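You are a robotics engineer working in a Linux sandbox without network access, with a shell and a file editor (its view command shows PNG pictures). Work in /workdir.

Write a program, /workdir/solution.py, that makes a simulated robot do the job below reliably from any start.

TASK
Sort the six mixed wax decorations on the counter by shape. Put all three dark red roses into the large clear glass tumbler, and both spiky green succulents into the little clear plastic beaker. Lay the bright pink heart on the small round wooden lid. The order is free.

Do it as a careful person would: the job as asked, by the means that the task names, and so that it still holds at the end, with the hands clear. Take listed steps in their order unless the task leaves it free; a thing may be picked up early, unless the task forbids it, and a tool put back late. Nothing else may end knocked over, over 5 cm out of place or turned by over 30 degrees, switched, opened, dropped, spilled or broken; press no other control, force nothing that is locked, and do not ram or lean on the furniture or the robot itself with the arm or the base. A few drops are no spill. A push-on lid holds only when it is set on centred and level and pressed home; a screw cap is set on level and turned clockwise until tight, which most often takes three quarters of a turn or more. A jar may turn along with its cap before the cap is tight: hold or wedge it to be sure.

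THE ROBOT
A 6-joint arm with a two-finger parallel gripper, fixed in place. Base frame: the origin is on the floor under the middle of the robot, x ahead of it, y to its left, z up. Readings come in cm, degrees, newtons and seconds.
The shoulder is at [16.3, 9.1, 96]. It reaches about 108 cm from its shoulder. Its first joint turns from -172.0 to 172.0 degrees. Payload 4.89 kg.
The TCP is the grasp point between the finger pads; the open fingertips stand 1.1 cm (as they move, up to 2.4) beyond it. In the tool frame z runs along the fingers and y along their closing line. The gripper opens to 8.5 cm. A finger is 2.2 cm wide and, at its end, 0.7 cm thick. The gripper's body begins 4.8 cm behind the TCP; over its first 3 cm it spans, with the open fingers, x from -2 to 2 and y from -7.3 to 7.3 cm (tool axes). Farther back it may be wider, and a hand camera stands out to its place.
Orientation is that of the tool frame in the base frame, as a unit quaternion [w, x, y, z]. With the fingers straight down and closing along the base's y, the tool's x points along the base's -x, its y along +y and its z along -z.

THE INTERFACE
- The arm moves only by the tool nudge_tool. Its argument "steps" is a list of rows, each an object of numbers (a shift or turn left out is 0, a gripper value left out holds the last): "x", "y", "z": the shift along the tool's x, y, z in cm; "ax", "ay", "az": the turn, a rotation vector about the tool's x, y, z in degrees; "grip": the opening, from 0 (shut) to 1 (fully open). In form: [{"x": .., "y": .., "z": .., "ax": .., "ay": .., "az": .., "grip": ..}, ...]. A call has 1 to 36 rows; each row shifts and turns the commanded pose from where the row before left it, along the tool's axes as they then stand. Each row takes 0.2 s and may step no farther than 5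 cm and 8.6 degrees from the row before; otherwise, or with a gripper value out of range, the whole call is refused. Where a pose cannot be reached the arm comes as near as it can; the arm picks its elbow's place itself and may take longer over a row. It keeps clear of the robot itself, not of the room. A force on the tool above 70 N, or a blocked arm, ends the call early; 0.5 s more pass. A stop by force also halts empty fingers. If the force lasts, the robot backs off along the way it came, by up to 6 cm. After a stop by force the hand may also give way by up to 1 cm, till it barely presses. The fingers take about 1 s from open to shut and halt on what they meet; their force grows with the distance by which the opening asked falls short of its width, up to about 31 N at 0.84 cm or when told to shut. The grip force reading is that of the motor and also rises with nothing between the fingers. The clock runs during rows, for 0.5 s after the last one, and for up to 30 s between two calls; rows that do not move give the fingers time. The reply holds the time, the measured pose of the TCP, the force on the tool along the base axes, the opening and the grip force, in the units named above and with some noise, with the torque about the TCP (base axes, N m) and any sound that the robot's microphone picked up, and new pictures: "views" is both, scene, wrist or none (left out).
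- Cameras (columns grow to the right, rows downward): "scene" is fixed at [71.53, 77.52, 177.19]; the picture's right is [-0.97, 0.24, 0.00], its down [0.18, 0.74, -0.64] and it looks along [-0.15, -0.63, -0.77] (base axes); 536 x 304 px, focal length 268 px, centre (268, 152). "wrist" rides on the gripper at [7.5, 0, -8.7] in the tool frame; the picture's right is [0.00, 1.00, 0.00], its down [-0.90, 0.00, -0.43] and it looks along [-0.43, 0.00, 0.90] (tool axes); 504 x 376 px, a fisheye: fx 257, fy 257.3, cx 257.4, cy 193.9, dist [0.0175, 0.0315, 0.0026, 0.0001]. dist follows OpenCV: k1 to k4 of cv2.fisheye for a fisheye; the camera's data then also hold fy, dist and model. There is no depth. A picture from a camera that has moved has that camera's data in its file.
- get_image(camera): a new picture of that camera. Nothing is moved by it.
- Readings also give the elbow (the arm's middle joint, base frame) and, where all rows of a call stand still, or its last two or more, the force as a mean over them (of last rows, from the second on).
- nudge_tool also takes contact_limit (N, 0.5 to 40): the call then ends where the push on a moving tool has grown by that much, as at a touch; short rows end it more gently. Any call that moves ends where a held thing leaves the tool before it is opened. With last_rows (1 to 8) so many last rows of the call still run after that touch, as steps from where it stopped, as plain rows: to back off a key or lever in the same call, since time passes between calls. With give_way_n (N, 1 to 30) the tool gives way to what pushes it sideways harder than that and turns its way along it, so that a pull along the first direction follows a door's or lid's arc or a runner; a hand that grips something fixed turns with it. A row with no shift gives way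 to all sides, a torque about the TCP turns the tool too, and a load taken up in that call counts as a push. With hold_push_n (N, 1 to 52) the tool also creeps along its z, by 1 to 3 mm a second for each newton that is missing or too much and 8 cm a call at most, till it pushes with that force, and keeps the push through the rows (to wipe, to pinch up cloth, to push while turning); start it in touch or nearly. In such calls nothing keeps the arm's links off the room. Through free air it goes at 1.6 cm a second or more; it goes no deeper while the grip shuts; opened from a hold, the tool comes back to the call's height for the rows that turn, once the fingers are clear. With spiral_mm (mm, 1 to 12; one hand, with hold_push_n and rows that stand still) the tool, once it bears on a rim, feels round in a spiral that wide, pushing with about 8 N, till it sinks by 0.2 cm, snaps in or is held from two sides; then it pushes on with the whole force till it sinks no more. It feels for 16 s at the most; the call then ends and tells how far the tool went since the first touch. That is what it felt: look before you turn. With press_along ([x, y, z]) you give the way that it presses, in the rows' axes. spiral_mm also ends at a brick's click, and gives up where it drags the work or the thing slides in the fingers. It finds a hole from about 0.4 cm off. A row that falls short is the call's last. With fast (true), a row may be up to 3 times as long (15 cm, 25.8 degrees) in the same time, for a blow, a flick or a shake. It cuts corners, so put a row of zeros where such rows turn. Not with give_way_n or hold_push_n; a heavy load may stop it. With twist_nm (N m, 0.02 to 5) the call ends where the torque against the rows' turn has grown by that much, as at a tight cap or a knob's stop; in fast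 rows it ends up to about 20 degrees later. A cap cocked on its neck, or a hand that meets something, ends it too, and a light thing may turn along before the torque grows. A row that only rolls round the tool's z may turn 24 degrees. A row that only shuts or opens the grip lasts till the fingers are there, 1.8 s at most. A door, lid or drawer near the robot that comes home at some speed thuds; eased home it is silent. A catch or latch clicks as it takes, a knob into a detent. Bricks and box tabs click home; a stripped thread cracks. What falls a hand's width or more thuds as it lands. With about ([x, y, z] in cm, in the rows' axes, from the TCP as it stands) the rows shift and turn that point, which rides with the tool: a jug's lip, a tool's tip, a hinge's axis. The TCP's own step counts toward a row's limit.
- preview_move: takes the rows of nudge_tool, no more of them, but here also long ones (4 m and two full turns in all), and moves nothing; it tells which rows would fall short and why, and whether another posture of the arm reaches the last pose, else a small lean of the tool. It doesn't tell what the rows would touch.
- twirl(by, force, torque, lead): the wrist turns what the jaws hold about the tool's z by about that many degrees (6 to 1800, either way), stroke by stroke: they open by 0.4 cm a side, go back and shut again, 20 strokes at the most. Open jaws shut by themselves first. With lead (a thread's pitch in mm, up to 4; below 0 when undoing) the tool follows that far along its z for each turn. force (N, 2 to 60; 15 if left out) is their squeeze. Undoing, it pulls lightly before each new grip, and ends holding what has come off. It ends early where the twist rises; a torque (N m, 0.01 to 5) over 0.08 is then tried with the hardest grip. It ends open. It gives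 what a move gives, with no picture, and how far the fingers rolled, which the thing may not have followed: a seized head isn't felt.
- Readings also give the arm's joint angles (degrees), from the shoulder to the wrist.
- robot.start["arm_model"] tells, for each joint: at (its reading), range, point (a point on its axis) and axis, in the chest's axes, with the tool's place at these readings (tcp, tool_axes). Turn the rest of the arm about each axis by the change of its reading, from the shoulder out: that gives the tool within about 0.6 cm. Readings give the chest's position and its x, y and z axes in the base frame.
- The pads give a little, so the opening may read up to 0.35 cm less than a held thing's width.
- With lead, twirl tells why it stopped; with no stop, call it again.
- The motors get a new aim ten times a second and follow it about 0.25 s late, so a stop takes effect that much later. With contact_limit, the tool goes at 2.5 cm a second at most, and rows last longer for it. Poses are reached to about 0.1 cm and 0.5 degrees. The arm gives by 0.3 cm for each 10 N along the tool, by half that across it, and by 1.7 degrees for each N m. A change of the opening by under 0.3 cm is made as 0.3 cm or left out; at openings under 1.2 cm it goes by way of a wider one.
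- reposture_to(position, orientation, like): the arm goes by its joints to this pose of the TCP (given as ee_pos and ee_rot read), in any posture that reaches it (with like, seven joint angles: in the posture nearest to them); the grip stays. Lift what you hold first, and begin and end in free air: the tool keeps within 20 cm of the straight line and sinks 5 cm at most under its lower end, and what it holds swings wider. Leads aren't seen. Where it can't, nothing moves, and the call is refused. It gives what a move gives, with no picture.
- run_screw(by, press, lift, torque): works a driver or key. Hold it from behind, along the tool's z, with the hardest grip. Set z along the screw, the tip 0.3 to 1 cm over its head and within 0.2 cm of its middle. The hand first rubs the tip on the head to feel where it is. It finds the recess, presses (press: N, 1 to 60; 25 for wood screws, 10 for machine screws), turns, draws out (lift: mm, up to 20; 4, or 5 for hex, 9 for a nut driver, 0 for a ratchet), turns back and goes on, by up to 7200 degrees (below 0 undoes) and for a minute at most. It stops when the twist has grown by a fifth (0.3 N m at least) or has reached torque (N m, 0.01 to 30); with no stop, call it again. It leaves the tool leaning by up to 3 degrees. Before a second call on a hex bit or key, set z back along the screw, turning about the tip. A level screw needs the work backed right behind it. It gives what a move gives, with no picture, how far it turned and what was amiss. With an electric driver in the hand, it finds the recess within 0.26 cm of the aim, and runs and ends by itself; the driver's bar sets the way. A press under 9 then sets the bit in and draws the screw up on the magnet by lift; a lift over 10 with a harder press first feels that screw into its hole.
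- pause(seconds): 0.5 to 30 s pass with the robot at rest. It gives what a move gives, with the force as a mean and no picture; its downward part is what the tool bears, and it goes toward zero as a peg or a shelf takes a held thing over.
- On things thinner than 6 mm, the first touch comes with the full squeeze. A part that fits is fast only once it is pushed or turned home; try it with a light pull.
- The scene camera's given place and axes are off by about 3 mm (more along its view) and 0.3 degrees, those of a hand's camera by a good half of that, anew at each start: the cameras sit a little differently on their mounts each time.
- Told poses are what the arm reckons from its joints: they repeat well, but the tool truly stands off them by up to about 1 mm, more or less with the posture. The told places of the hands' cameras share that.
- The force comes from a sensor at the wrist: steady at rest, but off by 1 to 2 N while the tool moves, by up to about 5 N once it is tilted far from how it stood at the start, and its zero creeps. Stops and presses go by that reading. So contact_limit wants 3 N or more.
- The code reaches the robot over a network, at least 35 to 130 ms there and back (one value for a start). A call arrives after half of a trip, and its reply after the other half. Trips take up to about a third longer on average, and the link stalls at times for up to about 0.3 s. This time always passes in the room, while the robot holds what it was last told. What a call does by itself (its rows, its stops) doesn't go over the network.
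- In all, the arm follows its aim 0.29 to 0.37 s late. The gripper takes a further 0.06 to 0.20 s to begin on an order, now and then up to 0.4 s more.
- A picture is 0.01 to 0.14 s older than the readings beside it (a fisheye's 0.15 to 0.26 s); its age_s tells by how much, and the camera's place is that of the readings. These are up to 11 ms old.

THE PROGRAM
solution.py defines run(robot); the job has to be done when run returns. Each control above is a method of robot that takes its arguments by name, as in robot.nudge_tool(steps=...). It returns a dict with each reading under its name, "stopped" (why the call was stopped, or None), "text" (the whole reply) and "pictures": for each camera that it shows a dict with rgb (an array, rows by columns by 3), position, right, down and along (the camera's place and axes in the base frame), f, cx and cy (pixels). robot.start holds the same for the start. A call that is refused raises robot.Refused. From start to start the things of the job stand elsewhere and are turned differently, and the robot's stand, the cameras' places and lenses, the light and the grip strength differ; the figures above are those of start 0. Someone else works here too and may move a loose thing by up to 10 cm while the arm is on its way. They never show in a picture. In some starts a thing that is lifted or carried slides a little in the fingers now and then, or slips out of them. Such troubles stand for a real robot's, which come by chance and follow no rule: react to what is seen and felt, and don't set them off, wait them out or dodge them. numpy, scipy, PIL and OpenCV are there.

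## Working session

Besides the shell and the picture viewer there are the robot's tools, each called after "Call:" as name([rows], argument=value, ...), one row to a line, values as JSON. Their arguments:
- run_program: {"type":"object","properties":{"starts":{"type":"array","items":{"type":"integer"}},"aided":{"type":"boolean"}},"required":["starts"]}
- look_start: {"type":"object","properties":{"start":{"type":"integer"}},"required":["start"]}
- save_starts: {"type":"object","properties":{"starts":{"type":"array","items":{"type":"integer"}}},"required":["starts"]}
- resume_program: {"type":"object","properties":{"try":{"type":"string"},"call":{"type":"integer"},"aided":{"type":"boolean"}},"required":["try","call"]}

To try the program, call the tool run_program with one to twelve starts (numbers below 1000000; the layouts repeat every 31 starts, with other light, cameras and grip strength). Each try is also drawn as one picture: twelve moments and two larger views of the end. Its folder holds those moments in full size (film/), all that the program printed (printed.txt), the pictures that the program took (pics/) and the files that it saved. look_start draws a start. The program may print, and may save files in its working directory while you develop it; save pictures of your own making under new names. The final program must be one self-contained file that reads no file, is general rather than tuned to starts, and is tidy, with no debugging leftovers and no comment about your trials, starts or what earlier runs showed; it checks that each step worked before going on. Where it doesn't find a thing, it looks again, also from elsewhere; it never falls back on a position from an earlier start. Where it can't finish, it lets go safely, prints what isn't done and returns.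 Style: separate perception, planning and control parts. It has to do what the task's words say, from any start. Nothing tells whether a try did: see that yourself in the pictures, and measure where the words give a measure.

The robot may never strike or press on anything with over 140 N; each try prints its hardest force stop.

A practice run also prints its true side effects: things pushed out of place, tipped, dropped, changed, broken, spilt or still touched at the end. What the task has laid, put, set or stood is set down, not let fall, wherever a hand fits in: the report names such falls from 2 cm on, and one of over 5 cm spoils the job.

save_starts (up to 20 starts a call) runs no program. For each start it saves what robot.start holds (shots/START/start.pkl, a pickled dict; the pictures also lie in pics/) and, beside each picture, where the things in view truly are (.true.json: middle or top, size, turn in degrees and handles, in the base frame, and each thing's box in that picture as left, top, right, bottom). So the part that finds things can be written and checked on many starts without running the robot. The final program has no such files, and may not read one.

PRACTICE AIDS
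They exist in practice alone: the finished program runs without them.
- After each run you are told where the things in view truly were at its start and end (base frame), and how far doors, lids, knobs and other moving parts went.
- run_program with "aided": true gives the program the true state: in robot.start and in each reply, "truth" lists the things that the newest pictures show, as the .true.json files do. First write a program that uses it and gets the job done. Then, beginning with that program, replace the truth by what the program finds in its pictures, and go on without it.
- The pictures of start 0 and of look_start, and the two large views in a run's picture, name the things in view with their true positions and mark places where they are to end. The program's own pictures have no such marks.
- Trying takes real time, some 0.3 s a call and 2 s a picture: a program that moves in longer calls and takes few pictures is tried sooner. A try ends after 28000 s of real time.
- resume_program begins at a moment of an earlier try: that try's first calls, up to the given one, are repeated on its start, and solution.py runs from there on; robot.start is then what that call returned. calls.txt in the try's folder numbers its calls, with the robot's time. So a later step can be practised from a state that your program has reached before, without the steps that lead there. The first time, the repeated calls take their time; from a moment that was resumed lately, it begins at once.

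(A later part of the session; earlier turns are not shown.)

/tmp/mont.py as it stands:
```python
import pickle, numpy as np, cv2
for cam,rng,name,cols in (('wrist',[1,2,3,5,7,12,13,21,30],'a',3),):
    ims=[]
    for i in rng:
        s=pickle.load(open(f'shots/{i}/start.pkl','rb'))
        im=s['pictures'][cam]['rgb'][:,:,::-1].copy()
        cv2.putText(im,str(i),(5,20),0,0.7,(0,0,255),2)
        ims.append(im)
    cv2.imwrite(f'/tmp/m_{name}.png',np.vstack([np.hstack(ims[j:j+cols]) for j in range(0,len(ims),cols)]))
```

```bash
cd /workdir; sed -n 1,520p dev/prog.py
```

```text
"""Sorts wax decorations by shape: roses into the glass, succulents into the beaker, the heart onto the lid.

Lengths are in cm, angles in degrees and forces in N. A "place" is an (x, y) pair in the base frame.
"""
from collections import Counter
from contextlib import suppress
from dataclasses import dataclass, replace
from itertools import product
from typing import Callable, NamedTuple, Optional

import cv2
import numpy as np
from scipy import ndimage
from scipy.spatial.transform import Rotation


# ======================================================================================================
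# The robot's build
# ======================================================================================================

SHOULDER = np.array([6.0, 0.0, 96.0])   # on the axis of the first joint
ARM_SPAN = 80.3                         # upper arm and forearm, nearly stretched
WRIST_ASIDE, WRIST_LINK, TOOL_LENGTH = 13.4, 10.0, 24.2
FULL_GAP = 8.5
FINGER_HALF_WIDTH, FINGER_THICKNESS, KNUCKLE_BEHIND_TIP = 1.1, 1.4, 4.2


def tip_length(gap):
    """How far the fingertips stand beyond the TCP; the fingers swing forward as they close."""
    return 5.75 * np.cos(np.arcsin((gap / 2 - 0.57) / 5.75)) - 3.3


def box(xs, ys, zs):
    """Points over a box that is given by its bounds."""
    return np.array([(x, y, z) for x in np.linspace(*xs, 3) for y in np.linspace(*ys, 3) for z in zs])


def finger_parts(gap):
    """Tip, shank and knuckle of both fingers as convex sets of points in the tool frame."""
    tip, inner = tip_length(gap), gap / 2
    across, knuckle = (-FINGER_HALF_WIDTH, FINGER_HALF_WIDTH), tip - KNUCKLE_BEHIND_TIP
    parts = [box(across, (inner, inner + 0.7), (tip, tip - 0.8)),
             box(across, (inner, inner + FINGER_THICKNESS), (tip - 0.8, knuckle)),
             np.vstack([box(across, (inner, inner + 3.1), (knuckle,)),
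                        box((-1.9, 1.9), (inner - 0.3, 6.0), (tip - 8.0,))])]
    return parts + [part * (1, -1, 1) for part in parts]


def hand_points(gap):
    """Points over the fingers, the palm and the hand camera in the tool frame."""
    palm, camera = box((-3.8, 3.8), (-4.5, 4.5), (-8.0,)), box((5.0, 10.0), (-2.5, 2.5), (-6.5,))
    return np.vstack(finger_parts(gap) + [palm, camera])


def wrap(angle):
    return (angle + 180) % 360 - 180


def heading(angle):
    return np.array([np.cos(np.radians(angle)), np.sin(np.radians(angle))])


def distance(first, second):
    """Distance on the level."""
    return float(np.hypot(first[0] - second[0], first[1] - second[1]))


def bearing(place):
    return float(np.degrees(np.arctan2(place[1] - SHOULDER[1], place[0] - SHOULDER[0])))


# ======================================================================================================
# Perception
# ======================================================================================================

LIGHT, WARM, GREEN = range(3)   # colour channels: log brightness, yellow against blue, green against red


class Hand(NamedTuple):
    position: np.ndarray
    axes: np.ndarray
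    gap: float
    carrying: bool


class View:
    """A picture with its camera model; for the hand camera also with the state of the hand."""

    def __init__(self, picture, hand=None, mount_error=(0.0, 0.0, 0.0)):
        self.hand = hand
        self.origin = np.array(picture["position"], float) - (hand.axes @ mount_error if hand else 0)
        self.axes = np.array([picture["right"], picture["down"], picture["along"]], float)
        self.focal = np.array([picture["f"], picture.get("fy", picture["f"])], float)
        self.centre = np.array([picture["cx"], picture["cy"]], float) - 0.5
        self.fisheye = picture["dist"] if picture.get("model") == "fisheye" else None
        logs = np.log(np.asarray(picture["rgb"], np.float32) + 10)
        red, green, blue = cv2.split(cv2.GaussianBlur(logs, (0, 0), 0.8))
        self.colours = np.dstack([logs.mean(2), (red + green) / 2 - blue, green - red])
        self.clear = self._clear_of_hand() & (np.max(picture["rgb"], axis=2) > 2)

    def _image_radius(self, angle):
        if self.fisheye is None:
            return np.tan(np.minimum(angle, 1.5))
        return angle * (1 + sum(k * angle ** (2 * i + 2) for i, k in enumerate(self.fisheye)))

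    def pixels(self, points):
        local = (np.asarray(points, float) - self.origin) @ self.axes.T
        aside = np.maximum(np.linalg.norm(local[..., :2], axis=-1, keepdims=True), 1e-9)
        radius = self._image_radius(np.arctan2(aside, local[..., 2:]))
        return self.centre + self.focal * local[..., :2] * radius / aside

    def rays(self, pixels):
        flat = (np.asarray(pixels, float) - self.centre) / self.focal
        radius = np.maximum(np.linalg.norm(flat, axis=-1, keepdims=True), 1e-9)
        angles = np.linspace(0, 1.5, 1000)
        angle = np.interp(radius, self._image_radius(angles), angles)
        return np.concatenate([flat / radius * np.sin(angle), np.cos(angle)], -1) @ self.axes

    def point_at(self, ray, z):
        return self.origin + ray * (z - self.origin[2]) / ray[2]

    def _clear_of_hand(self):
        hidden = np.zeros(self.colours.shape[:2], np.uint8)
        if self.hand:
            position, axes, gap, carrying = self.hand
            held = box((-1.7, 1.7), (-gap / 2, gap / 2), (tip_length(gap), 0.0))
            for part in finger_parts(gap) + [held] * carrying:
                outline = self.pixels(position + part @ axes.T).round().astype(np.int32)
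                cv2.fillConvexPoly(hidden, cv2.convexHull(outline), 1)
            hidden[int(self.pixels(position + axes[:, 2] * (tip_length(gap) - 5.5))[1]):] = 1
        return cv2.dilate(hidden, np.ones((7, 7), np.uint8)) == 0

    def from_above(self, middle, z, cells, cell):
        """The colours on a square grid in the plane at height z; NaN where it is not seen."""
        steps = np.arange(-cells, cells + 1) * cell
        x, y = np.meshgrid(middle[0] + steps, middle[1] + steps, indexing="ij")
        where = self.pixels(np.dstack([x, y, np.full_like(x, z)])).astype(np.float32)
        return resample(np.where(self.clear[..., None], self.colours, np.nan), where[..., 1], where[..., 0])


def resample(image, rows, columns):
    return cv2.remap(image, columns, rows, cv2.INTER_LINEAR, borderValue=(np.nan,) * 4)


# Each cue rates a spot on an outline from at(d), the colours d cm outside of it; 1 is a clear match.

def dark_line(at):
    return (np.minimum(at(-0.4), at(0.4)) - at(0))[..., LIGHT] / 0.35


def pale_line(at):
    inner, line, outer = (at(offset) @ np.float32([1, -1.5, 0]) for offset in (-0.25, 0, 0.25))
    return (line - np.maximum(inner, outer)) / 0.1


def pale_patch(at):
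    inner, outer = at(-0.4), at(0.5)
    paler = (np.minimum(outer, at(1.1)) - inner)[..., WARM] / 0.04
    change = np.abs(outer - inner)
    return np.minimum(paler, 3 - np.maximum(change[..., LIGHT] / 0.12, change[..., GREEN] / 0.05))


def warm_patch(at):
    return (np.minimum(at(-0.4), at(-1.5)) - at(0.5))[..., WARM] / 0.08


def dark_patch(at):
    return (np.minimum(at(0.5), at(1.2)) - np.maximum(at(-0.7), at(-1.5)))[..., LIGHT] / 0.3


@dataclass(frozen=True)
class Round:
    """An upright round thing on the counter."""
    name: str
    radius: float                   # at its top
    height: float
    foot: float                     # radius at the counter, if the foot belongs to the outline sought
    cue: Callable
    sure: float                     # outline score from which it counts as found
    rim_cue: Optional[Callable] = None      # a finer cue that shows only from near
    floor: Optional[float] = None   # height of the inner floor, if it is hollow
    sticks_out: float = 0.0         # how far its contents stand above its top


GLASS = Round("glass", 3.8, 9.1, 0.0, dark_line, 0.42, floor=1.35)
BEAKER = Round("beaker", 2.6, 6.3, 2.0, pale_patch, 0.78, rim_cue=pale_line, floor=0.4)
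LID = Round("lid", 4.2, 1.5, 4.2, warm_patch, 0.58)
TRIVET = Round("trivet", 9.5, 1.0, 9.5, warm_patch, 0.55)
WICK_TIN = Round("wick tin", 3.85, 6.0, 0.0, dark_patch, 0.68, floor=0.2, sticks_out=6.2)
ROUNDS = (GLASS, BEAKER, LID, TRIVET, WICK_TIN)


@dataclass(frozen=True)
class Kind:
    name: str
    count: int
    red: bool
    home: Round


ROSE = Kind("rose", 3, True, GLASS)
SUCCULENT = Kind("succulent", 2, False, BEAKER)
HEART = Kind("heart", 1, True, LID)
KINDS = (ROSE, SUCCULENT, HEART)
PIECE_HEIGHT = 2.4      # of the tallest piece
PIECE_MIDDLE = 0.7      # height of the middle of a piece's outline
HEART_LIGHTNESS = -0.8  # seen from near, the heart is lighter than this and an upright rose is darker


class Sighting(NamedTuple):
    score: float
    place: np.ndarray


def outline_scores(view, thing, cue, counter, middle, reach, cell, least_seen, sides):
    """How well the thing's outline fits the picture, for a square grid of places around `middle`."""
    top, grain = counter + thing.height, min(cell, 0.15)
    cells = int((reach + thing.radius + (8 if thing.foot else 2)) / grain)
    plan = view.from_above(middle, top, cells, grain)
    steps = np.arange(-int(reach / cell), int(reach / cell) + 1, dtype=np.float32) * cell
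    centres = np.dstack(np.meshgrid(steps, steps, indexing="ij"))
    shrink = np.float32((view.origin[2] - top) / (view.origin[2] - counter))
    foot_shift = (np.float32(view.origin[:2] - middle) - centres) * (1 - shrink)
    total, seen = np.zeros((2, len(steps), len(steps)), np.float32)
    for angle in np.arange(sides) * 360 / sides:
        way = np.float32(heading(angle))
        edge = centres + thing.radius * way
        if thing.foot:
            foot_is_outermost = foot_shift @ way + thing.foot * shrink > thing.radius
            edge = np.where(foot_is_outermost[..., None], centres + foot_shift + thing.foot * shrink * way, edge)
        votes = np.tanh(cue(lambda offset: resample(plan, *cv2.split((edge + offset * way) / grain + cells))))
        seen += np.isfinite(votes)
        total += np.nan_to_num(votes)
    return total / np.maximum(seen, least_seen * sides)


def best_of(scores, middle, cell):
    best = np.unravel_index(cv2.GaussianBlur(scores, (0, 0), 0.7).argmax(), scores.shape)
    return Sighting(float(scores[best]), middle + (np.array(best) - len(scores) // 2) * cell)


def find_round(view, thing, counter, middle, reach):
    """Searches a wide area."""
    cell = 0.2 if thing.cue is dark_line else 0.4
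    return best_of(outline_scores(view, thing, thing.cue, counter, middle, reach, cell, 0.7, 32), middle, cell)


def pinpoint_round(view, thing, counter, expected, reach, least_seen):
    """The exact place of a thing below the hand, which hides part of it."""
    outlines = [(thing, thing.cue)] + [(replace(thing, foot=0.0), thing.rim_cue)] * bool(thing.rim_cue)
    sighting = Sighting(0.0, expected)
    for reach, cell in ((reach, 0.12), (0.3, 0.04)):
        scores = [outline_scores(view, shape, cue, counter, sighting.place, reach, cell, least_seen, 64)
                  for shape, cue in outlines]
        sighting = best_of(np.mean(scores, axis=0), sighting.place, cell)
    return sighting


def is_at(view, thing, counter, place):
    """Whether a thing that the hand largely hides is at `place`, and not a little aside."""
    there, nearby = (pinpoint_round(view, thing, counter, place, reach, 0.35) for reach in (0.25, 2.5))
    return there.score > max(0.25, 0.85 * nearby.score)


class Blob(NamedTuple):
    """A patch of a decoration's colour."""
    red: bool
    lightness: float    # log brightness against that of the picture
    ray: np.ndarray
    angle: float        # its diameter as seen from the camera, in radians
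    whole: bool         # not cut by the fingers or the picture's edge


def round_parts(mask):
    """The rows and columns of each patch in a mask; a patch with a waist, as of touching pieces, is split there."""
    mask = ndimage.binary_fill_holes(cv2.morphologyEx(np.uint8(mask), cv2.MORPH_CLOSE, np.ones((3, 3))))
    depths = cv2.distanceTransform(np.uint8(mask), cv2.DIST_L2, 5)
    count, labels = cv2.connectedComponents(np.uint8(mask))
    for label in range(1, count):
        pixels = np.argwhere(labels == label)
        depth = depths[tuple(pixels.T)]
        may_be_core, outside = depth >= 0.6 * depth.max(), []
        while may_be_core.any():
            core = np.argmax(depth * may_be_core)
            away = np.linalg.norm(pixels - pixels[core], axis=1)
            may_be_core &= away > 0.8 * (depth + depth[core])
            outside.append(away - depth[core])
        owner = np.argmin(outside, axis=0)
        yield from (pixels[owner == part].T for part in range(len(outside)))


def find_blobs(view):
    light, warm, green = cv2.split(view.colours)
    daylight = np.percentile(light[view.clear], 70)
    inside = cv2.erode(np.uint8(view.clear), np.ones((3, 3), np.uint8), borderValue=0) > 0
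    blobs = []
    for red, mask in ((True, green < -0.6), (False, (green > 0.08) & (1.5 * green + warm > 0.62))):
        for rows, columns in round_parts(mask):
            if len(rows) < 12 or (not red and np.median(warm[rows, columns]) < 0.27):
                continue
            ray = view.rays(np.c_[columns, rows]).mean(0)
            blobs.append(Blob(red, np.median(light[rows, columns]) - daylight, ray / np.linalg.norm(ray),
                              2 * np.sqrt(len(rows) / np.pi) / view.focal[0], inside[rows, columns].all()))
    return [blob for blob in blobs if blob.ray[2] < -0.3]


def find_trivet(view, counter):
    """The place of the trivet that bears decorations, or None."""
    spots = [view.point_at(blob.ray, counter + TRIVET.height)[:2] for blob in find_blobs(view)]
    sightings = [find_round(view, TRIVET, counter, spot, TRIVET.radius) for spot in spots]
    score, place = max(sightings, key=lambda sighting: sighting.score, default=(0, None))
    return place if score >= TRIVET.sure else None


@dataclass(eq=False)
class Piece:
    kind: Kind
    place: np.ndarray
    base: float         # height of what it lies on
    width: float
    lightness: float
    seen_from: float    # distance of the camera


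class Scene:
    """What is known about the things on the counter."""

    def __init__(self, counter):
        self.counter = counter
        self.rounds = {}    # Round -> best Sighting
        self.pieces = []    # those that are not in the glass or the beaker
        self.ledges = []    # (place, height) of pieces that have been found lying on something else

    @property
    def loose(self):
        """The pieces that are not yet where they belong."""
        return [piece for piece in self.pieces if not (piece.kind is HEART and self.is_on_lid(piece))]

    def place_of(self, thing):
        """Where a thing is, or None unless it has been recognised for sure."""
        sighting = self.rounds.get(thing)
        return sighting.place if sighting and sighting.score >= thing.sure else None

    def top_of(self, thing):
        return self.counter + thing.height

    def is_over(self, thing, place, margin=0.0):
        centre = self.place_of(thing)
        return centre is not None and distance(place, centre) < thing.radius + margin

    def is_on_lid(self, piece):
        return self.is_over(LID, piece.place, -1.2)

    def shows_at(self, view, blob, thing):
        """Whether a blob lies in a hollow thing, or on a flat one, as far as this view tells."""
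        if thing.floor is None:
            return self.is_over(thing, view.point_at(blob.ray, self.top_of(thing) + PIECE_MIDDLE))
        heights = self.counter + np.linspace(thing.floor + PIECE_MIDDLE, thing.height - 1, 6)
        return any(self.is_over(thing, view.point_at(blob.ray, z), -0.3) for z in heights)

    def base_under(self, view, blob):
        """The height of what a blob lies on."""
        flats = [self.top_of(thing) for thing in (TRIVET, LID) if self.shows_at(view, blob, thing)]
        ledges = [z for place, z in self.ledges if distance(view.point_at(blob.ray, z + PIECE_MIDDLE), place) < 1.5]
        return max(flats + ledges, default=self.counter)

    def pieces_in(self, view):
        """The pieces that a view shows in full, with all red ones taken for roses."""
        pieces = []
        for blob in find_blobs(view):
            if not blob.whole or any(self.shows_at(view, blob, thing) for thing in (GLASS, BEAKER)):
                continue
            base = self.base_under(view, blob)
            middle = view.point_at(blob.ray, base + PIECE_MIDDLE)
            away = float(np.linalg.norm(middle - view.origin))
            if 1.4 < blob.angle * away < 4.2:
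                pieces.append(Piece(ROSE if blob.red else SUCCULENT, middle[:2], base, blob.angle * away + 0.35,
                                    blob.lightness, away))
        return pieces

    def note_rounds(self, view):
        middle = view.point_at(view.axes[2], self.counter)[:2] / 2 + view.origin[:2] / 2
        for thing in ROUNDS:
            sighting = find_round(view, thing, self.counter, middle, 42)
            if thing not in self.rounds or sighting.score > self.rounds[thing].score:
                self.rounds[thing] = sighting

    def note_pieces(self, view):
        """Takes in the pieces of a view unless they have been seen from nearer; returns those taken in."""
        pieces = self.pieces_in(view)
        for piece in pieces:
            same = [known for known in self.pieces if distance(known.place, piece.place) < 2.0]
            if all(piece.seen_from < known.seen_from + 3 for known in same):
                self.pieces = [known for known in self.pieces if known not in same] + [piece]
        self._single_out_heart()
        return [piece for piece in pieces if piece in self.pieces]

    def _single_out_heart(self):
        """There is one heart: the red piece on the lid, or else the lightest red piece."""
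        red = [piece for piece in self.pieces if piece.kind.red]
        likely = [piece for piece in red if self.is_on_lid(piece) or piece.lightness > HEART_LIGHTNESS]
        heart = max(likely, key=lambda piece: (self.is_on_lid(piece), piece.lightness), default=None)
        for piece in red:
            piece.kind = HEART if piece is heart else ROSE


def triangulate(piece, first, second):
    """The point where the lines of sight to a piece meet, or None unless both views show it."""
    rays = []
    for view in (first, second):
        toward = np.append(piece.place, piece.base + PIECE_MIDDLE) - view.origin
        alike = [blob.ray for blob in find_blobs(view) if blob.whole and blob.red == piece.kind.red]
        if not alike:
            return None
        rays.append(max(alike, key=toward.dot))
    lengths = np.linalg.lstsq(np.c_[rays[0], -rays[1]], second.origin - first.origin, rcond=None)[0]
    point, other = first.origin + lengths[0] * rays[0], second.origin + lengths[1] * rays[1]
    return point if np.linalg.norm(point - other) < 0.6 and distance(point, piece.place) < 8 else None


def mount_error(scene, first, second):
    """The hand camera's offset in the tool frame, from two views of the pieces with the hand turned between."""
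    shifts = [a.place - b.place for a in scene.pieces_in(first) for b in scene.pieces_in(second)
              if distance(a.place, b.place) < 1.2]
    if len(shifts) < 2:
        return np.zeros(3)
    turned = (first.hand.axes - second.hand.axes)[:2, :2]
    return np.append(np.linalg.solve(turned, np.median(shifts, axis=0)), 0.0)


# ======================================================================================================
# Planning
# ======================================================================================================

TRAVEL_HEIGHT = 15.0    # of the TCP over the counter: the fingers pass over the wicks, the wrist under the shelf
SURVEY_HEIGHT = 28.0
LOOK_HEIGHT = 5.5       # of the fingertips over a piece's base, for the last look at it
PICK_SLACK = 1.0        # by how much the fingers open wider than a piece to take it
LET_GO_SLACK = 0.5      # by how much they open to let it go


@dataclass(frozen=True)
class Pose:
    """A pose of the TCP. With no twist the fingers close across the line from the robot and the camera is on the
    robot's side; lean tips the fingers away from the camera, about their closing line."""
    place: np.ndarray
    z: float
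    twist: float = 0.0
    lean: float = 0.0

    @property
    def position(self):
        return np.append(self.place, self.z)

    @property
    def yaw(self):
        return bearing(self.place) + self.twist

    @property
    def axes(self):
        return Rotation.from_euler("ZY", (self.yaw, 180 - self.lean), degrees=True).as_matrix()

    def toward(self, other, share):
        """The pose that lies this share of the way to another."""
        pairs = zip(vars(self).values(), vars(other).values())
        return Pose(*(mine + share * (theirs - mine) for mine, theirs in pairs))


def in_reach(pose):
    along = pose.axes[:, 2]
    wrist = pose.position - TOOL_LENGTH * along - SHOULDER
    swing = np.degrees(np.arctan2(wrist[1], wrist[0]) - np.arcsin(min(1.0, WRIST_ASIDE / np.hypot(*wrist[:2]))))
    aside = np.append(heading(swing + 90), 0.0)
    link = np.cross(along, aside)
    return np.linalg.norm(wrist - WRIST_LINK * link / np.linalg.norm(link) - WRIST_ASIDE * aside) <= ARM_SPAN


def leaned_to_reach(pose):
    """The pose with no more added lean than the arm needs to get there; None if no lean helps."""
    leaned = (replace(pose, lean=lean) for lean in np.arange(pose.lean, 55, 1.5))
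    return next(filter(in_reach, leaned), None)


def tip_drop(gap, lean):
    """How far the lowest corner of the fingertips lies under the TCP."""
    return tip_length(gap) * np.cos(np.radians(lean)) + FINGER_HALF_WIDTH * abs(np.sin(np.radians(lean)))


@dataclass(frozen=True)
class Descent:
    """A straight way down for the fingertips, around a place."""
    place: np.ndarray
    gap: float
    twist: float
    lean: float
    merit: float = 0.0

    @property
    def across(self):
        """The level direction at right angles to the fingers' closing line."""
        return heading(bearing(self.place) + self.twist)

    def at(self, z):
        """The pose that has the lowest corner of the fingertips at height z."""
        ahead = tip_length(self.gap) * np.sin(np.radians(self.lean)) * self.across
        return Pose(self.place - ahead, z + tip_drop(self.gap, self.lean), self.twist, self.lean)


def places_around(hub, offsets):
    """Places at (outward, leftward) offsets from `hub`, as seen from the robot."""
    return [hub + out * heading(bearing(hub)) + left * heading(bearing(hub) + 90) for out, left in offsets]


def vantage(scene, target, hub):
    """A high pose from which the hand camera sees `target`. It keeps to the robot's side of `hub`, a place on the
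    counter's front half, because a shelf overhangs the back."""
    away = min(max(distance(target, SHOULDER) - 8, 42), distance(hub, SHOULDER) - 6)
    lean = np.degrees(np.arctan2(distance(target, SHOULDER) - away + 9, SURVEY_HEIGHT + 6)) - 15
    return Pose(SHOULDER[:2] + away * heading(bearing(target)), scene.counter + SURVEY_HEIGHT, 0, np.clip(lean, 5, 35))
```

```bash
cd /workdir; sed -n 520,1085p dev/prog.py
```

```text
def obstacles_near(scene, place):
    """(place, radius, top) of everything but the piece at `place` and the thing that it lies in or on."""
    rounds = [(scene.place_of(thing), thing.radius + 0.7, scene.top_of(thing) + thing.sticks_out) for thing in ROUNDS
              if scene.place_of(thing) is not None and not scene.is_over(thing, place)]
    return rounds + [(piece.place, piece.width / 2, piece.base + PIECE_HEIGHT) for piece in scene.pieces
                     if distance(piece.place, place) > 1.5]


def clearance(pose, gap, obstacles):
    """The least room, on the level, between the hand and the obstacles."""
    points = pose.position + hand_points(gap) @ pose.axes.T
    rooms = [np.linalg.norm(points[points[:, 2] < top + 0.3, :2] - place, axis=1) - radius
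             for place, radius, top in obstacles]
    return min((room.min() for room in rooms if len(room)), default=np.inf)


def plan_descent(scene, place, low, high, gap, leans=(0,), shunned=()):
    """The twist and lean with the most room for taking the fingertips from the height `high` down to `low`, or None
    if the place is out of reach. `shunned` holds twists that have failed."""
    obstacles, options = obstacles_near(scene, place), []
    for twist, lean in product(range(-90, 91, 10), leans):
        top = leaned_to_reach(Pose(place, high + tip_length(gap), twist, lean))
        if top is None or leaned_to_reach(replace(top, z=scene.counter + TRAVEL_HEIGHT)) is None:
            continue
        descent = Descent(place, gap, twist, top.lean)
        room = clearance(descent.at(low), gap, obstacles)
        merit = min(room, 1.2) + 2 * min(room - 0.3, 0) - 0.003 * abs(twist) - 0.05 * abs(top.lean)
        merit -= sum(abs(wrap(2 * (twist - failed))) < 70 for failed in shunned)
        options.append(replace(descent, merit=merit))
    return max(options, key=lambda descent: descent.merit, default=None)


def plan_pick(scene, piece, shunned):
    return plan_descent(scene, piece.place, piece.base, piece.base + LOOK_HEIGHT, piece.width + PICK_SLACK,
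                        (0, 15, -15), shunned)


class Stages(NamedTuple):
    """Heights of the fingertips on their way down to a container."""
    clear: float
    last_look: float
    let_go: float


def stages_at(scene, home, lean=0.0):
    """The fingers go into the glass until their knuckles are just over its rim. The beaker is too narrow for them,
    so they stop just over its rim. On the lid, the piece goes down until it is felt to rest."""
    top = scene.top_of(home)
    if home is GLASS:
        return Stages(top + 1.2, top - 0.5, top - KNUCKLE_BEHIND_TIP + 0.3 + np.sin(np.radians(lean)))
    if home is BEAKER:
        return Stages(top + 1.2, top + 0.25, top + 0.25)
    return Stages(top + 3.0, top + 1.2, top - 0.6)


def plan_delivery(scene, home, gap, already_there):
    """The way down to a container, or None; in the glass it shifts from piece to piece to spread them out."""
    stages, wide = stages_at(scene, home), gap + LET_GO_SLACK
    descent = plan_descent(scene, scene.place_of(home), stages.let_go, stages.clear, wide)
    if descent and home is GLASS and descent.lean < 3:
        chord = np.sqrt(max((GLASS.radius - 0.4) ** 2 - (wide / 2 + FINGER_THICKNESS) ** 2, 0))
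        aside = max(chord - FINGER_HALF_WIDTH, 0) * (1, -1, 0)[already_there % 3]
        descent = replace(descent, place=descent.place + aside * descent.across)
    return descent and replace(descent, gap=gap)


def plan_route(scene, start, goal, home):
    """The places to pass so that a piece is not carried over a hollow thing where it does not belong.
    Of two ways round, the one toward the back of the counter is preferred to the one along its edge."""
    hollows = [(scene.place_of(thing), thing.radius) for thing in ROUNDS
               if thing.floor and thing is not home and scene.place_of(thing) is not None]

    def room(*stops):
        way = np.vstack([np.linspace(*leg, 30) for leg in zip((start, *stops), (*stops, goal))])
        return min([np.linalg.norm(way - place, axis=1).min() - radius for place, radius in hollows] + [3.5])

    def merit(stop):
        return room(stop) - 0.1 * (distance(start, stop) + distance(stop, goal)) + 0.03 * distance(stop, SHOULDER)

    stops = [place + (radius + 5) * heading(angle) for place, radius in hollows for angle in range(0, 360, 30)]
    stops = [stop for stop in stops
             if room(stop) > room() + 0.5 and in_reach(Pose(stop, scene.counter + TRAVEL_HEIGHT, 0, 15))]
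    return [max(stops, key=merit)] if stops else []


# ======================================================================================================
# Control
# ======================================================================================================

class Setback(Exception):
    """A step did not work."""


class Blocked(Setback):
    """The arm did not get to a pose."""


class Dropped(Setback):
    """The piece has left the fingers."""


class Arm:
    GAP_STEP = 0.31     # the least change of the opening that the gripper makes
    LEAST_GAP = 1.25    # narrower than any piece
    SQUEEZE = 0.33      # asking this much less than a piece's width holds the wax without crushing it
    FIRM_HOLD = 10.0
    HARD_HOLD = 25.0    # a harder pinch squeezes a piece out
    TOUCH = 3.0
    MOST_ROWS = 36

    def __init__(self, robot):
        self.robot = robot
        self.reading = robot.start
        self.asked_gap = self.gap
        self.carrying = False
        self.mount_error = np.zeros(3)

    @property
    def position(self):
        return np.array(self.reading["ee_pos"], float)

    @property
    def axes(self):
        w, x, y, z = self.reading["ee_rot"]
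        return Rotation.from_quat((x, y, z, w)).as_matrix()

    @property
    def gap(self):
        return float(self.reading["finger_gap"])

    @property
    def pose(self):
        (_, closing, along), place = self.axes.T, self.position[:2]
        yaw = np.degrees(np.arctan2(-closing[0], closing[1]))
        lean = np.degrees(np.arctan2(along[:2] @ heading(yaw), -along[2]))
        return Pose(place, self.position[2], wrap(yaw - bearing(place)), lean)

    @property
    def tip_height(self):
        return self.position[2] - tip_drop(self.gap, self.pose.lean)

    def view_of(self, picture):
        return View(picture, Hand(self.position, self.axes, self.gap, self.carrying), self.mount_error)

    def look(self):
        return self.view_of(self.robot.get_image(camera="wrist")["pictures"]["wrist"])

    # ----- moving

    def _rows_to(self, goal, step):
        """Rows of at most `step` cm along a straight line, and a few at rest for the arm to settle."""
        start, position, axes = self.pose, self.position, self.axes
        turn = abs(wrap(goal.yaw - start.yaw)) + abs(goal.twist - start.twist) / 2 + abs(goal.lean - start.lean)
        count = int(max(np.linalg.norm(goal.position - position) / step, turn / 6)) + 1
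        rows = []
        for index in range(1, count + 1):
            pose = start.toward(goal, index / count)
            shift = axes.T @ (pose.position - position)
            rotation = Rotation.from_matrix(axes.T @ pose.axes).as_rotvec(degrees=True)
            rows.append(dict(zip(("x", "y", "z", "ax", "ay", "az"), map(float, (*shift, *rotation)))))
            position, axes = pose.position, pose.axes
        return rows + [{}] * 3

    def _run(self, rows, **options):
        """Runs rows; True if none was cut short."""
        for first in range(0, len(rows), self.MOST_ROWS):
            self.reading = self.robot.nudge_tool(steps=rows[first:first + self.MOST_ROWS], **options)
            stopped = self.reading["stopped"]
            if self.carrying:
                self._keep_hold()
            if stopped:
                return False
        return True

    def move(self, goal, tolerance=0.5):
        """Goes straight to a pose through free air."""
        for _ in range(3):
            finished = self._run(self._rows_to(goal, 4.0))
            error = np.linalg.norm(goal.position - self.position)
            if not finished and np.linalg.norm(self.reading["contact_force"]) > 10:
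                raise Blocked("the arm met something on its way")
            if finished and error <= tolerance:
                return
        if error > 1.0:
            raise Blocked("the arm fell short of a pose")

    def feel_toward(self, goal, step):
        """Goes slowly toward a pose; True if a touch stopped it on the way."""
        return not self._run(self._rows_to(goal, step), contact_limit=self.TOUCH)

    def _move_leaning(self, goal):
        self.move(leaned_to_reach(goal) or goal)

    def rise(self, z):
        """Draws straight up to a height, unless the hand is there already."""
        if self.position[2] < z - 0.5:
            self._move_leaning(replace(self.pose, z=z))

    def travel(self, goal, z):
        """Goes to a pose above the height z, or to that height over a lower pose. The hand climbs and sinks
        at the high end of its way, which is near the robot and clear of the shelf."""
        self.rise(z)
        if self.position[2] > z + 1 >= goal.z:
            self.move(replace(self.pose, z=z))
        if self.position[2] <= z + 1:
            self._move_leaning(replace(goal, z=z))
        if goal.z > z + 1:
            self._move_leaning(goal)

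    # ----- gripping

    def set_gap(self, gap):
        self.asked_gap = min(gap, FULL_GAP)
        self.reading = self.robot.nudge_tool(steps=[{"grip": self.asked_gap / FULL_GAP}])
        if abs(self.gap - self.asked_gap) > 0.2 and not self._squeezes():
            self.reading = self.robot.pause(seconds=1.0)

    def _squeezes(self):
        return self.reading["gripper_force"] > 1.5 and self.gap > self.asked_gap + 0.06

    def _close_a_step(self):
        """False if the fingers are already closer than any piece is wide."""
        if self.asked_gap - self.GAP_STEP < self.LEAST_GAP:
            return False
        self.set_gap(self.asked_gap - self.GAP_STEP)
        return True

    def pinch(self, width):
        """Closes in small steps on a piece of about that width and holds it lightly."""
        self.set_gap(width + self.GAP_STEP)
        while not self._squeezes():
            if not self._close_a_step():
                raise Setback("the fingers closed on nothing")
        width, force = self.gap, self.reading["gripper_force"]
        if force > self.HARD_HOLD or (force < self.FIRM_HOLD and width - self.asked_gap < self.SQUEEZE - 0.08):
            self.set_gap(self.asked_gap + self.GAP_STEP)
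            self.set_gap(width - self.SQUEEZE)
        if not self._squeezes():
            raise Setback("the piece slid out of the pinch")
        self.carrying = True

    def _keep_hold(self):
        """Takes up the slack if the piece has slid to a narrower part; raises if it is gone."""
        if not (self._squeezes() or self._close_a_step() and self._squeezes()):
            self.carrying = False
            raise Dropped("the piece slipped out of the fingers")

    def release(self, gap):
        self.carrying = False
        self.set_gap(gap)


# ======================================================================================================
# The job
# ======================================================================================================

class Sorter:
    USUAL_COUNTER_HEIGHT = 91.0     # serves until the fingers have felt the true height
    SURVEY = ((0, 0), (0, -24), (0, 24))
    WIDER_SURVEY = ((-14, -16), (14, -14), (14, 14), (0, -40), (-14, 14), (0, 38))
    SPARE_ATTEMPTS = 7              # for each kind of piece

    def __init__(self, robot):
        self.robot = robot
        self.arm = Arm(robot)
        self.scene = Scene(self.USUAL_COUNTER_HEIGHT)
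        self.hub = None             # where the pieces lay at first; the searches are laid out around it
        self.stowed = Counter()     # pieces that have gone into the glass or the beaker
        self.attempts = Counter()
        self.failed_twists = {kind: [] for kind in KINDS}
        self.drop_sites = []
        self.last_pick = None

    @property
    def travel_z(self):
        return self.scene.counter + TRAVEL_HEIGHT

    def travel(self, goal):
        self.arm.travel(goal, self.travel_z)

    # ----- looking

    def first_views(self):
        """The pictures of the start, then new ones with the hand turned where it is."""
        pictures, start = self.robot.start["pictures"], self.arm.pose
        yield self.arm.view_of(pictures["wrist"])
        yield View(pictures["scene"])
        for twist in (0, -60, 60):
            with suppress(Blocked):
                self.arm.move(replace(start, twist=twist, lean=25))
            yield self.arm.look()
            yield View(self.robot.get_image(camera="scene")["pictures"]["scene"])

    def find_hub(self):
        for view in self.first_views():
            place = find_trivet(view, self.scene.counter)
            if place is not None:
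                return place
        raise Setback("the decorations were not found")

    def look_from(self, pose):
        with suppress(Blocked):
            self.travel(pose)
        return self.arm.look()

    def look_at(self, target):
        """A high view toward `target`; the round things in it are noted."""
        view = self.look_from(vantage(self.scene, target, self.hub))
        self.scene.note_rounds(view)
        return view

    def look_round(self, place, twist):
        """Two low views of a place, from its left and its right."""
        place = SHOULDER[:2] + min(distance(place, SHOULDER), 80) * heading(bearing(place))
        return [self.look_from(Pose(place, self.travel_z, side * twist)) for side in (1, -1)]

    def search(self, thing, first=()):
        """Looks from one place after another until a round thing is recognised."""
        targets = [*first, *places_around(self.hub, self.WIDER_SURVEY + self.SURVEY)]
        tried = []
        while self.scene.place_of(thing) is None and targets:
            hint = self.scene.rounds.get(thing)
            promising = hint and hint.score > 0.8 * thing.sure and all(distance(hint.place, t) > 5 for t in tried)
            tried.append(hint.place if promising else targets.pop(0))
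            self.look_at(tried[-1])

    def further_views(self):
        """Views for finding a missing piece: first where one was lost, then all over the counter."""
        for site in self.drop_sites[:2]:
            yield self.look_at(site)
            yield from self.look_round(site, 90)
        if self.scene.place_of(LID) is not None:
            yield from self.look_round(self.scene.place_of(LID), 30)
        for target in places_around(self.hub, self.WIDER_SURVEY):
            yield self.look_at(target)

    def is_all_accounted_for(self):
        found = self.stowed + Counter(piece.kind for piece in self.scene.pieces)
        return all(found[kind] >= kind.count for kind in KINDS)

    def survey(self):
        """Finds everything anew, looking farther afield while any piece is unaccounted for."""
        self.arm.rise(self.travel_z)
        self.arm.set_gap(FULL_GAP)
        self.scene = Scene(self.scene.counter)
        views = [self.look_at(target) for target in places_around(self.hub, self.SURVEY)]
        for kind in KINDS:
            self.search(kind.home)
        for view in views:
            self.scene.note_pieces(view)
        more = self.further_views()
        while not self.is_all_accounted_for() and (view := next(more, None)):
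            self.scene.note_pieces(view)

    def calibrate(self):
        views = self.look_round(self.hub, 45)
        self.arm.mount_error = mount_error(self.scene, *views)
        for view in views:
            view.origin -= view.hand.axes @ self.arm.mount_error
            self.scene.note_pieces(view)

    # ----- picking up

    def next_piece(self):
        """The piece with the most room around it. Roses wait for the heart, which a toppled rose would resemble,
        and small roses go first, as there is room to set them aside in the glass."""
        waiting = [piece for piece in self.scene.loose if self.scene.place_of(piece.kind.home) is not None
                   and self.attempts[piece.kind] < piece.kind.count + self.SPARE_ATTEMPTS]
        if any(piece.kind is HEART for piece in waiting):
            waiting = [piece for piece in waiting if piece.kind is not ROSE]

        def merit(piece):
            descent = plan_pick(self.scene, piece, self.failed_twists[piece.kind])
            return descent.merit - 0.6 * piece.width * (piece.kind is ROSE) if descent else -np.inf
        return max(waiting, key=merit, default=None)

    def gauge_height(self, piece):
        """Corrects the base of a piece off the trivet, which may have landed on something higher than the counter."""
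        point = triangulate(piece, *self.look_round(piece.place, 60))
        if point is not None and point[2] - PIECE_MIDDLE > piece.base + 1.0:
            piece.place, piece.base = point[:2], point[2] - PIECE_MIDDLE
            self.scene.ledges.append((piece.place, piece.base))

    def hover_over(self, piece):
        """Brings the open fingers low over a piece; returns the piece as seen from there, and the way down to it."""
        for _ in range(3):
            descent = plan_pick(self.scene, piece, self.failed_twists[piece.kind])
            if descent is None:
                raise Setback(f"a {piece.kind.name} lies out of reach")
            pose = descent.at(piece.base + LOOK_HEIGHT)
            self.travel(pose)
            self.arm.set_gap(descent.gap)
            if self.arm.feel_toward(pose, 1.0):
                self.failed_twists[piece.kind].append(descent.twist)
                raise Setback(f"the hand met something over a {piece.kind.name}")
            self.scene.pieces.remove(piece)
            seen = [new for new in self.scene.note_pieces(self.arm.look())
                    if distance(new.place, piece.place) < 2.0 and new in self.scene.loose]
            if not seen:
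                raise Setback(f"a {piece.kind.name} is no longer where it was")
            expected, piece = piece, seen[0]
            if distance(piece.place, expected.place) < 0.8 and piece.width < expected.width + 0.3:
                return piece, replace(descent, place=piece.place, gap=self.arm.gap)
        raise Setback(f"a {piece.kind.name} could not be pinpointed")

    def pick(self, piece):
        """Takes a piece at its foot, where it is widest: the fingertips first feel for the surface."""
        if piece.base < self.scene.top_of(TRIVET) - 0.5:
            self.gauge_height(piece)
        piece, descent = self.hover_over(piece)
        self.arm.move(descent.at(piece.base + LOOK_HEIGHT), tolerance=0.15)
        touched = (self.arm.feel_toward(descent.at(piece.base + 0.4), 0.25)
                   or self.arm.feel_toward(descent.at(piece.base - 1.2), 0.1))
        surface = self.arm.tip_height
        try:
            if not touched or surface > piece.base + 0.45:
                raise Setback(f"the fingertips did not reach the surface beside a {piece.kind.name}")
            self.arm.move(replace(descent, gap=piece.width).at(surface + 0.08), tolerance=0.07)
            self.arm.pinch(piece.width)
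        except Setback:
            self.failed_twists[piece.kind].append(descent.twist)
            self.arm.release(descent.gap)
            raise
        if self.last_pick is None and self.scene.is_over(TRIVET, piece.place, -2.5):
            self.scene.counter = surface - TRIVET.height
        self.last_pick = descent.at(surface)
        self.failed_twists[piece.kind].clear()
        self.scene.pieces.remove(piece)
        return piece

    # ----- putting down

    def carry(self, goal, home):
        for stop in plan_route(self.scene, self.arm.pose.place, goal.place, home):
            self.travel(Pose(stop, self.travel_z))
        self.travel(goal)

    def plan_delivery(self, kind):
        if self.scene.place_of(kind.home) is None:
            raise Setback(f"the {kind.home.name} was not found")
        descent = plan_delivery(self.scene, kind.home, self.arm.gap, self.stowed[kind])
        if descent is None:
            raise Setback(f"the {kind.home.name} is out of reach")
        return descent

    def find_below(self, home):
        """Notes the exact place of a container; True if it is below the hand, False if it has been moved."""
        expected = self.scene.place_of(home)
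        score, place = pinpoint_round(self.arm.look(), home, self.scene.counter, expected, 12, 0.6)
        if score < 0.5:
            del self.scene.rounds[home]
            self.search(home, places_around(expected, ((0, 0), (-8, 10), (-8, -10))))
            return False
        self.scene.rounds[home] = Sighting(1.0, place)
        return distance(place, expected) < 1.5

    def lower(self, descent, home):
        """Lowers the piece in stages, with a look at the container after each; False if it is not to be let go."""
        stages = stages_at(self.scene, home, descent.lean)

        def is_still_there():
            return is_at(self.arm.look(), home, self.scene.counter, self.scene.place_of(home))

        if self.arm.feel_toward(descent.at(stages.clear), 1.0) or not is_still_there():
            return False
        self.arm.move(descent.at(stages.clear), tolerance=0.12)
        self.arm.feel_toward(descent.at(stages.last_look), 0.25)
        if self.arm.tip_height > stages.last_look + 0.8 or not is_still_there():
            return False
        if home is GLASS:
            self.arm.feel_toward(descent.at(stages.let_go), 0.25)
        elif home is LID:
            if not self.arm.feel_toward(descent.at(stages.let_go), 0.1):
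                return False
            self.arm.move(replace(self.arm.pose, z=self.arm.position[2] + 0.08))
        return True

    def draw_back(self, descent, home):
        self.arm.move(descent.at(max(stages_at(self.scene, home).clear, self.arm.tip_height)))
        self.arm.rise(self.travel_z)

    def deliver(self, kind):
        """Brings the piece in the fingers to where it belongs, following the container if that has been moved."""
        home = kind.home
        for _ in range(6):
            self.carry(self.plan_delivery(kind).at(stages_at(self.scene, home).clear), home)
            if not self.find_below(home):
                continue
            descent = self.plan_delivery(kind)
            arrived = self.lower(descent, home)
            if arrived:
                self.arm.release(self.arm.gap + LET_GO_SLACK * (2 if home is LID else 1))
            self.draw_back(descent, home)
            if arrived:
                return self.confirm_delivery(kind)
        raise Setback(f"a {kind.name} could not be brought to the {home.name}")

    def confirm_delivery(self, kind):
        view = self.arm.look()
        self.scene.note_pieces(view)
        if not any(blob.red == kind.red and self.scene.shows_at(view, blob, kind.home) for blob in find_blobs(view)):
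            raise Dropped(f"the {kind.name} is not seen at the {kind.home.name}")

    def put_back(self):
        """Sets the piece in the fingers down where it came from, or else right below the hand."""
        with suppress(Setback):
            self.carry(self.last_pick, None)
        with suppress(Setback):
            if self.arm.carrying:
                self.arm.feel_toward(replace(self.arm.pose, z=self.scene.counter + 1.5), 0.2)
        self.arm.release(self.arm.gap + PICK_SLACK)

    # ----- the whole

    def sort_piece(self, piece):
        """True if the piece has been brought to where it belongs."""
        kind = piece.kind
        self.attempts[kind] += 1
        try:
            kind = self.pick(piece).kind
            self.deliver(kind)
        except Setback as setback:
            print(f"Setback: {setback}.")
            if isinstance(setback, Dropped):
                self.drop_sites.insert(0, self.arm.pose.place)
            if self.arm.carrying:
                self.put_back()
            return False
        self.stowed[kind] += kind.home is not LID
        return True

    def sort_all(self):
        """Surveys the counter anew after each setback, and once more when all seems to be done."""
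        self.hub = self.find_hub()
        self.survey()
        self.calibrate()
        while piece := self.next_piece():
            if not self.sort_piece(piece) or not self.next_piece():
                self.survey()

    def stand_clear(self):
        if self.arm.carrying:
            self.put_back()
        self.arm.rise(self.travel_z)

    def report(self):
        loose = Counter(piece.kind for piece in self.scene.loose)
        done = self.stowed + Counter(piece.kind for piece in self.scene.pieces) - loose
        left = {kind: max(kind.count - done[kind], loose[kind]) for kind in KINDS}
        for kind in KINDS:
            if left[kind]:
                print(f"Not done: {left[kind]} of {kind.count} {kind.name}(s) not known to be at the {kind.home.name}.")
        if not any(left.values()):
            print("All six decorations are sorted.")


def run(robot):
    sorter = Sorter(robot)
    for step in (sorter.sort_all, sorter.stand_clear):
        try:
            step()
        except (Setback, robot.Refused) as trouble:
            print(f"Stopped: {trouble}.")
    sorter.report()
```

```bash
cd /workdir; cat dev/droptest.py; cat dev/wrap.py; cat dev/logs.py; cat dev/mont.py; cat dev/summ.py
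```

```text
# ---------------- recovery test: leave pieces in awkward places ----------------
_deliver = Sorter.deliver
_done = []
def _things(robot):
    K = {}
    for _, _, r in _P.log:
        for t in r.get('truth') or []:
            if 'size' in t: K[(t['name'], tuple(t['size']))] = t
    return K
def _deliver_test(self, kind):
    K = _things(self.robot); P = {k[0]: np.array(t['centre'][:2]) for k, t in K.items()}
    n = sum(k is kind for k in _done); r = self.arm.gap / 2 + 0.25
    out = lambda name, R, a=0: P[name] + (R + r) * heading(bearing(P[name]) + a)
    others = [p for p in self.scene.loose if p.kind is kind]
    plan = SCENARIOS[int(abs(self.robot.start['ee_pos'][1]) * 100) % len(SCENARIOS)].get(kind.name, [])
    if n < len(plan):
        _done.append(kind); what = plan[n]; tw = 0; z = None
        if what == 'mould' and 'decoration mould' in P: spot, z = P['decoration mould'] + (0.5, 0.7), 93.6
        elif what == 'behind glass': spot, z = out('candle glass', 4.6), 96.5
        elif what == 'before glass': spot, z = out('candle glass', 4.4, 180), 96.5
        elif what == 'beside beaker': spot, z, tw = out('plastic beaker', 2.8, 60), 93.5, 60
        elif what == 'trivet edge': spot, z = out('number two cork trivet', 9.5), 91.3
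        elif what == 'lid': spot, z = P['wooden candle lid'] + 2.9 * heading(bearing(P['wooden candle lid']) + 180), 92.8
        elif what == 'touching' and others: spot, z = others[0].place + (others[0].width / 2 + r - 0.15) * heading(bearing(others[0].place) + 180), 92.15
        else: spot, z = P['number two cork trivet'] + 14 * heading(bearing(P['number two cork trivet']) + 50), 103.5
        d = plan_descent(self.scene, spot, z, z + 2, self.arm.gap)
        pose = leaned_to_reach(Descent(spot, self.arm.gap, tw, 0).at(z))
        self.travel(pose); self.arm.feel_toward(pose, 0.4); self.arm.release(self.arm.gap + 0.8)
        _say('#%d' % _P.n, 'TEST', kind.name, what, spot); print('TEST', kind.name, what)
        self.attempts[kind] -= 1
        raise Dropped('test')
    return _deliver(self, kind)
Sorter.deliver = _deliver_test
SCENARIOS = [
    {'heart': ['high'], 'succulent': ['mould', 'beside beaker'], 'rose': ['touching', 'behind glass', 'lid']},
    {'heart': ['trivet edge'], 'succulent': ['touching', 'high', 'before glass'], 'rose': ['mould', 'high', 'trivet edge']},
]


# ---------------- development wrapper (logging only) ----------------
import pickle as _pickle, traceback as _tb
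_run = run
class _Proxy:
    def __init__(s, robot):
        s._r = robot; s.start = robot.start; s.Refused = robot.Refused; s.log = [('start', {}, dict(robot.start))]; s.n = 0
    def __getattr__(s, name):
        f = getattr(s._r, name)
        def g(**k):
            rep = f(**k); s.n += 1
            d = dict(rep); d['pictures'] = {c: {a: b for a, b in p.items() if a != 'rgb'} for c, p in (rep.get('pictures') or {}).items()}
            if name != 'get_image': d.pop('truth', None)
            s.log.append((name, k, d))
            return rep
        return g
_OUT = []
def _say(*a):
    _OUT.append(' '.join(str(np.round(x, 2)) if isinstance(x, (np.ndarray, float)) else str(x) for x in a))
def _trace(cls, name, show):
    f = getattr(cls, name)
    def g(self, *a, **k):
        try: out = f(self, *a, **k)
        except Exception as e:
            _say('#%d' % _P.n, name, 'RAISED', repr(e)); raise
        _say('#%d' % _P.n, name, *show(self, a, out)); return out
    setattr(cls, name, g)
def _st(a): return ('t', a.reading['time'], 'at', a.position, 'tw %.0f ln %.0f' % (a.pose.twist, a.pose.lean), 'gap', a.gap, 'gf', a.reading['gripper_force'], 'F', a.reading.get('mean force', a.reading['contact_force']))
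_trace(Sorter, 'find_hub', lambda s, a, o: (o,))
_trace(Sorter, 'look_at', lambda s, a, o: (a[0], {t.name: (round(v.score, 2), v.place.round(1).tolist()) for t, v in s.scene.rounds.items()}))
_trace(Sorter, 'survey', lambda s, a, o: ([(p.kind.name[:3], p.place.round(1).tolist(), round(float(p.width), 1), round(float(p.lightness), 2)) for p in s.scene.pieces], {k.name: v for k, v in s.stowed.items()}))
_trace(Sorter, 'gauge_height', lambda s, a, o: (a[0].place, float(a[0].base)))
_trace(Sorter, 'calibrate', lambda s, a, o: (s.arm.mount_error,))
_trace(Sorter, 'hover_over', lambda s, a, o: (o[0].kind.name, o[0].place, o[0].width, 'merit', float(o[1].merit), 'light', float(o[0].lightness)))
_trace(Sorter, 'pick', lambda s, a, o: (o.kind.name, 'counter', float(s.scene.counter), 'tip', s.arm.tip_height, *_st(s.arm)))
_trace(Sorter, 'lower', lambda s, a, o: (a[1].name, o, 'tip', s.arm.tip_height))
_trace(Sorter, 'find_below', lambda s, a, o: (a[0].name, o, s.scene.place_of(a[0]), *_st(s.arm)))
_trace(Sorter, 'deliver', lambda s, a, o: (a[0].name, *_st(s.arm)))
_trace(Arm, 'feel_toward', lambda s, a, o: (o, 'goal z', float(a[0].z), *_st(s)))
_trace(Arm, 'set_gap', lambda s, a, o: (float(a[0]), '->', s.gap, s.reading['gripper_force'], 'Fz', s.reading['contact_force'][2]))
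_pp = pinpoint_round
def pinpoint_round(view, thing, counter, expected, *a):
    o = _pp(view, thing, counter, expected, *a)
    _say('#%d' % _P.n, 'pinpoint', thing.name, 'score', o.score, 'off', distance(o.place, expected), o.place); return o
_tr = triangulate
def triangulate(*a):
    o = _tr(*a); _say('#%d' % _P.n, 'triangulate', o); return o
_pr = plan_route
def plan_route(*a):
    o = _pr(*a)
    if o: _say('#%d' % _P.n, 'route', a[1], o[0], a[2])
    return o
def run(robot):
    global _P
    _P = _Proxy(robot); _OUT.clear()
    try: _run(_P)
    except Exception: print(_tb.format_exc())
    finally:
        open('trace.txt', 'w').write('\n'.join(_OUT) + '\n')
        _pickle.dump(_P.log, open('log.pkl', 'wb'))
import cv2, pickle, glob, sys, numpy as np
sys.path.insert(0,'/workdir/dev')
from scipy.spatial.transform import Rotation as Rot
import prog
def quat_m(q): return Rot.from_quat([q[1],q[2],q[3],q[0]]).as_matrix()
def mount(d):
    for l in open(d+'/trace.txt'):
        if ' calibrate [' in l: return np.array([float(x) for x in l.split('[')[1].split(']')[0].split()])
    return np.zeros(3)
def load(d): return pickle.load(open(d+'/log.pkl','rb'))
def shots(d):
    """yields n, view-maker, last reading, truth, png path"""
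    L=load(d); m=mount(d); last=None; files=sorted(glob.glob(d+'/pics/*_wrist.png'),key=lambda f:int(f.split('/')[-1].split('_')[0])); i=0
    for n,(name,k,r) in enumerate(L):
        if 'ee_pos' in r: last=r
        if 'wrist' in (r.get('pictures') or {}):
            f=files[i]; i+=1
            def mk(pic=r['pictures']['wrist'],last=last,f=f):
                pic=dict(pic); pic['rgb']=cv2.imread(f)[:,:,::-1].copy()
                return prog.View(pic,prog.Hand(np.array(last['ee_pos']),quat_m(last['ee_rot']),last['finger_gap'],last['gripper_force']>1.5),m)
            yield n,mk,last,[t for t in r.get('truth') or [] if 'size' in t and t['centre'][2]<120],f
def shot(d,n): return next(s for s in shots(d) if s[0]==n)
def calls(d,a,b):
    for n,(name,k,r) in enumerate(load(d)):
        if a<=n<=b and 'ee_pos' in r:
            print(n,name,len(k.get('steps',[])),{x:y for x,y in k.items() if x!='steps'},'t',r['time'],r['ee_pos'],'gap',r['finger_gap'],'gf',r['gripper_force'],'F',r['contact_force'],r.get('stopped'),'|',r.get('sound',''))
import sys, cv2, numpy as np
def montage(ims,cols,out):
    h=max(i.shape[0] for i in ims); w=max(i.shape[1] for i in ims)
    ims=[cv2.copyMakeBorder(i,0,h-i.shape[0],0,w-i.shape[1],cv2.BORDER_CONSTANT) for i in ims]
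    while len(ims)%cols: ims.append(np.zeros_like(ims[0]))
    cv2.imwrite(out,np.vstack([np.hstack(ims[j:j+cols]) for j in range(0,len(ims),cols)]))
if __name__=='__main__':
    ims=[]
    for f in sys.argv[3:]:
        im=cv2.imread(f); cv2.putText(im,f.split('/')[-1][:-4],(5,15),0,0.5,(0,0,255),1); ims.append(im)
    montage(ims,int(sys.argv[2]),sys.argv[1])
import sys,glob,re,numpy as np
sys.path.insert(0,'/workdir/dev'); import logs,prog
H={'wax rose':'candle glass','wax succulent':'plastic beaker','wax heart':'wooden candle lid'}
for d in sorted(sum((glob.glob('/workdir/runs/'+p) for p in sys.argv[1:]),[]),key=lambda d:(d.split('_')[0],int(d.split('start')[-1]))):
    L=logs.load(d); K={};K0={}; ev=[]
    for n,(name,k,r) in enumerate(L):
        for t in r.get('truth') or []:
            if 'size' in t and t['centre'][2]<120 and 'wick' not in t['name'] and 'slab' not in t['name']:
                key=(t['name'],tuple(t['size']))
                if key in K and t['name'] not in H and prog.distance(K[key]['centre'],t['centre'])>0.5: ev.append('#%d %s moved %.1f'%(n,t['name'],prog.distance(K[key]['centre'],t['centre'])))
                K[key]=t; K0.setdefault(key,t)
    C={k[0]:t for k,t in K.items()}
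    bad=[(k[0],t['centre']) for k,t in K.items() if k[0] in H and (prog.distance(t['centre'],C[H[k[0]]]['centre'])>3 or t['centre'][2]>97)]
    R=[r for _,_,r in L if 'ee_pos' in r]
    tr=open(d+'/trace.txt').read()
    sc={nm:[float(x) for x in re.findall(r'pinpoint %s score (\S+)'%nm,tr)] for nm in('glass','beaker','lid')}
    gf=[float(x) for x in re.findall(r' pick .* gf (\S+)',tr)]
    print(d[14:],'n',sum(k[0] in H for k in K),'BAD' if bad else 'ok',bad or '','gf %.0f-%.0f max %.0f'%(min(gf,default=0),max(gf,default=0),max(r['gripper_force'] for r in R)),'F %.0f'%max(np.linalg.norm(r['contact_force']) for r in R),'min sc',[min(v,default=0) for v in sc.values()],'lowerF',len(re.findall(r'lower \S+ False',tr)),ev or '')
    for l in tr.split('\n'):
        m=re.match(r'#(\d+) (pick|deliver|survey) RAISED (.*)',l)
        if m:
            n=int(m[1]); r=next(L[i][2] for i in range(n,0,-1) if 'ee_pos' in L[i][2])
            st=[L[i][2].get('stopped') for i in range(max(n-2,0),n+1) if L[i][2].get('stopped')]
            nxt=[t for i in range(n,min(n+14,len(L))) for t in L[i][2].get('truth') or [] if t['name'] in H]
            near=min(nxt,key=lambda t:prog.distance(t['centre'],r['ee_pos']),default=None)
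            print('    #%d'%n,m[3][:60],np.round(r['ee_pos'],1),(st[-1][:22] if st else ''),near and (near['name'][4:],near['centre'],near['tilt']))
```

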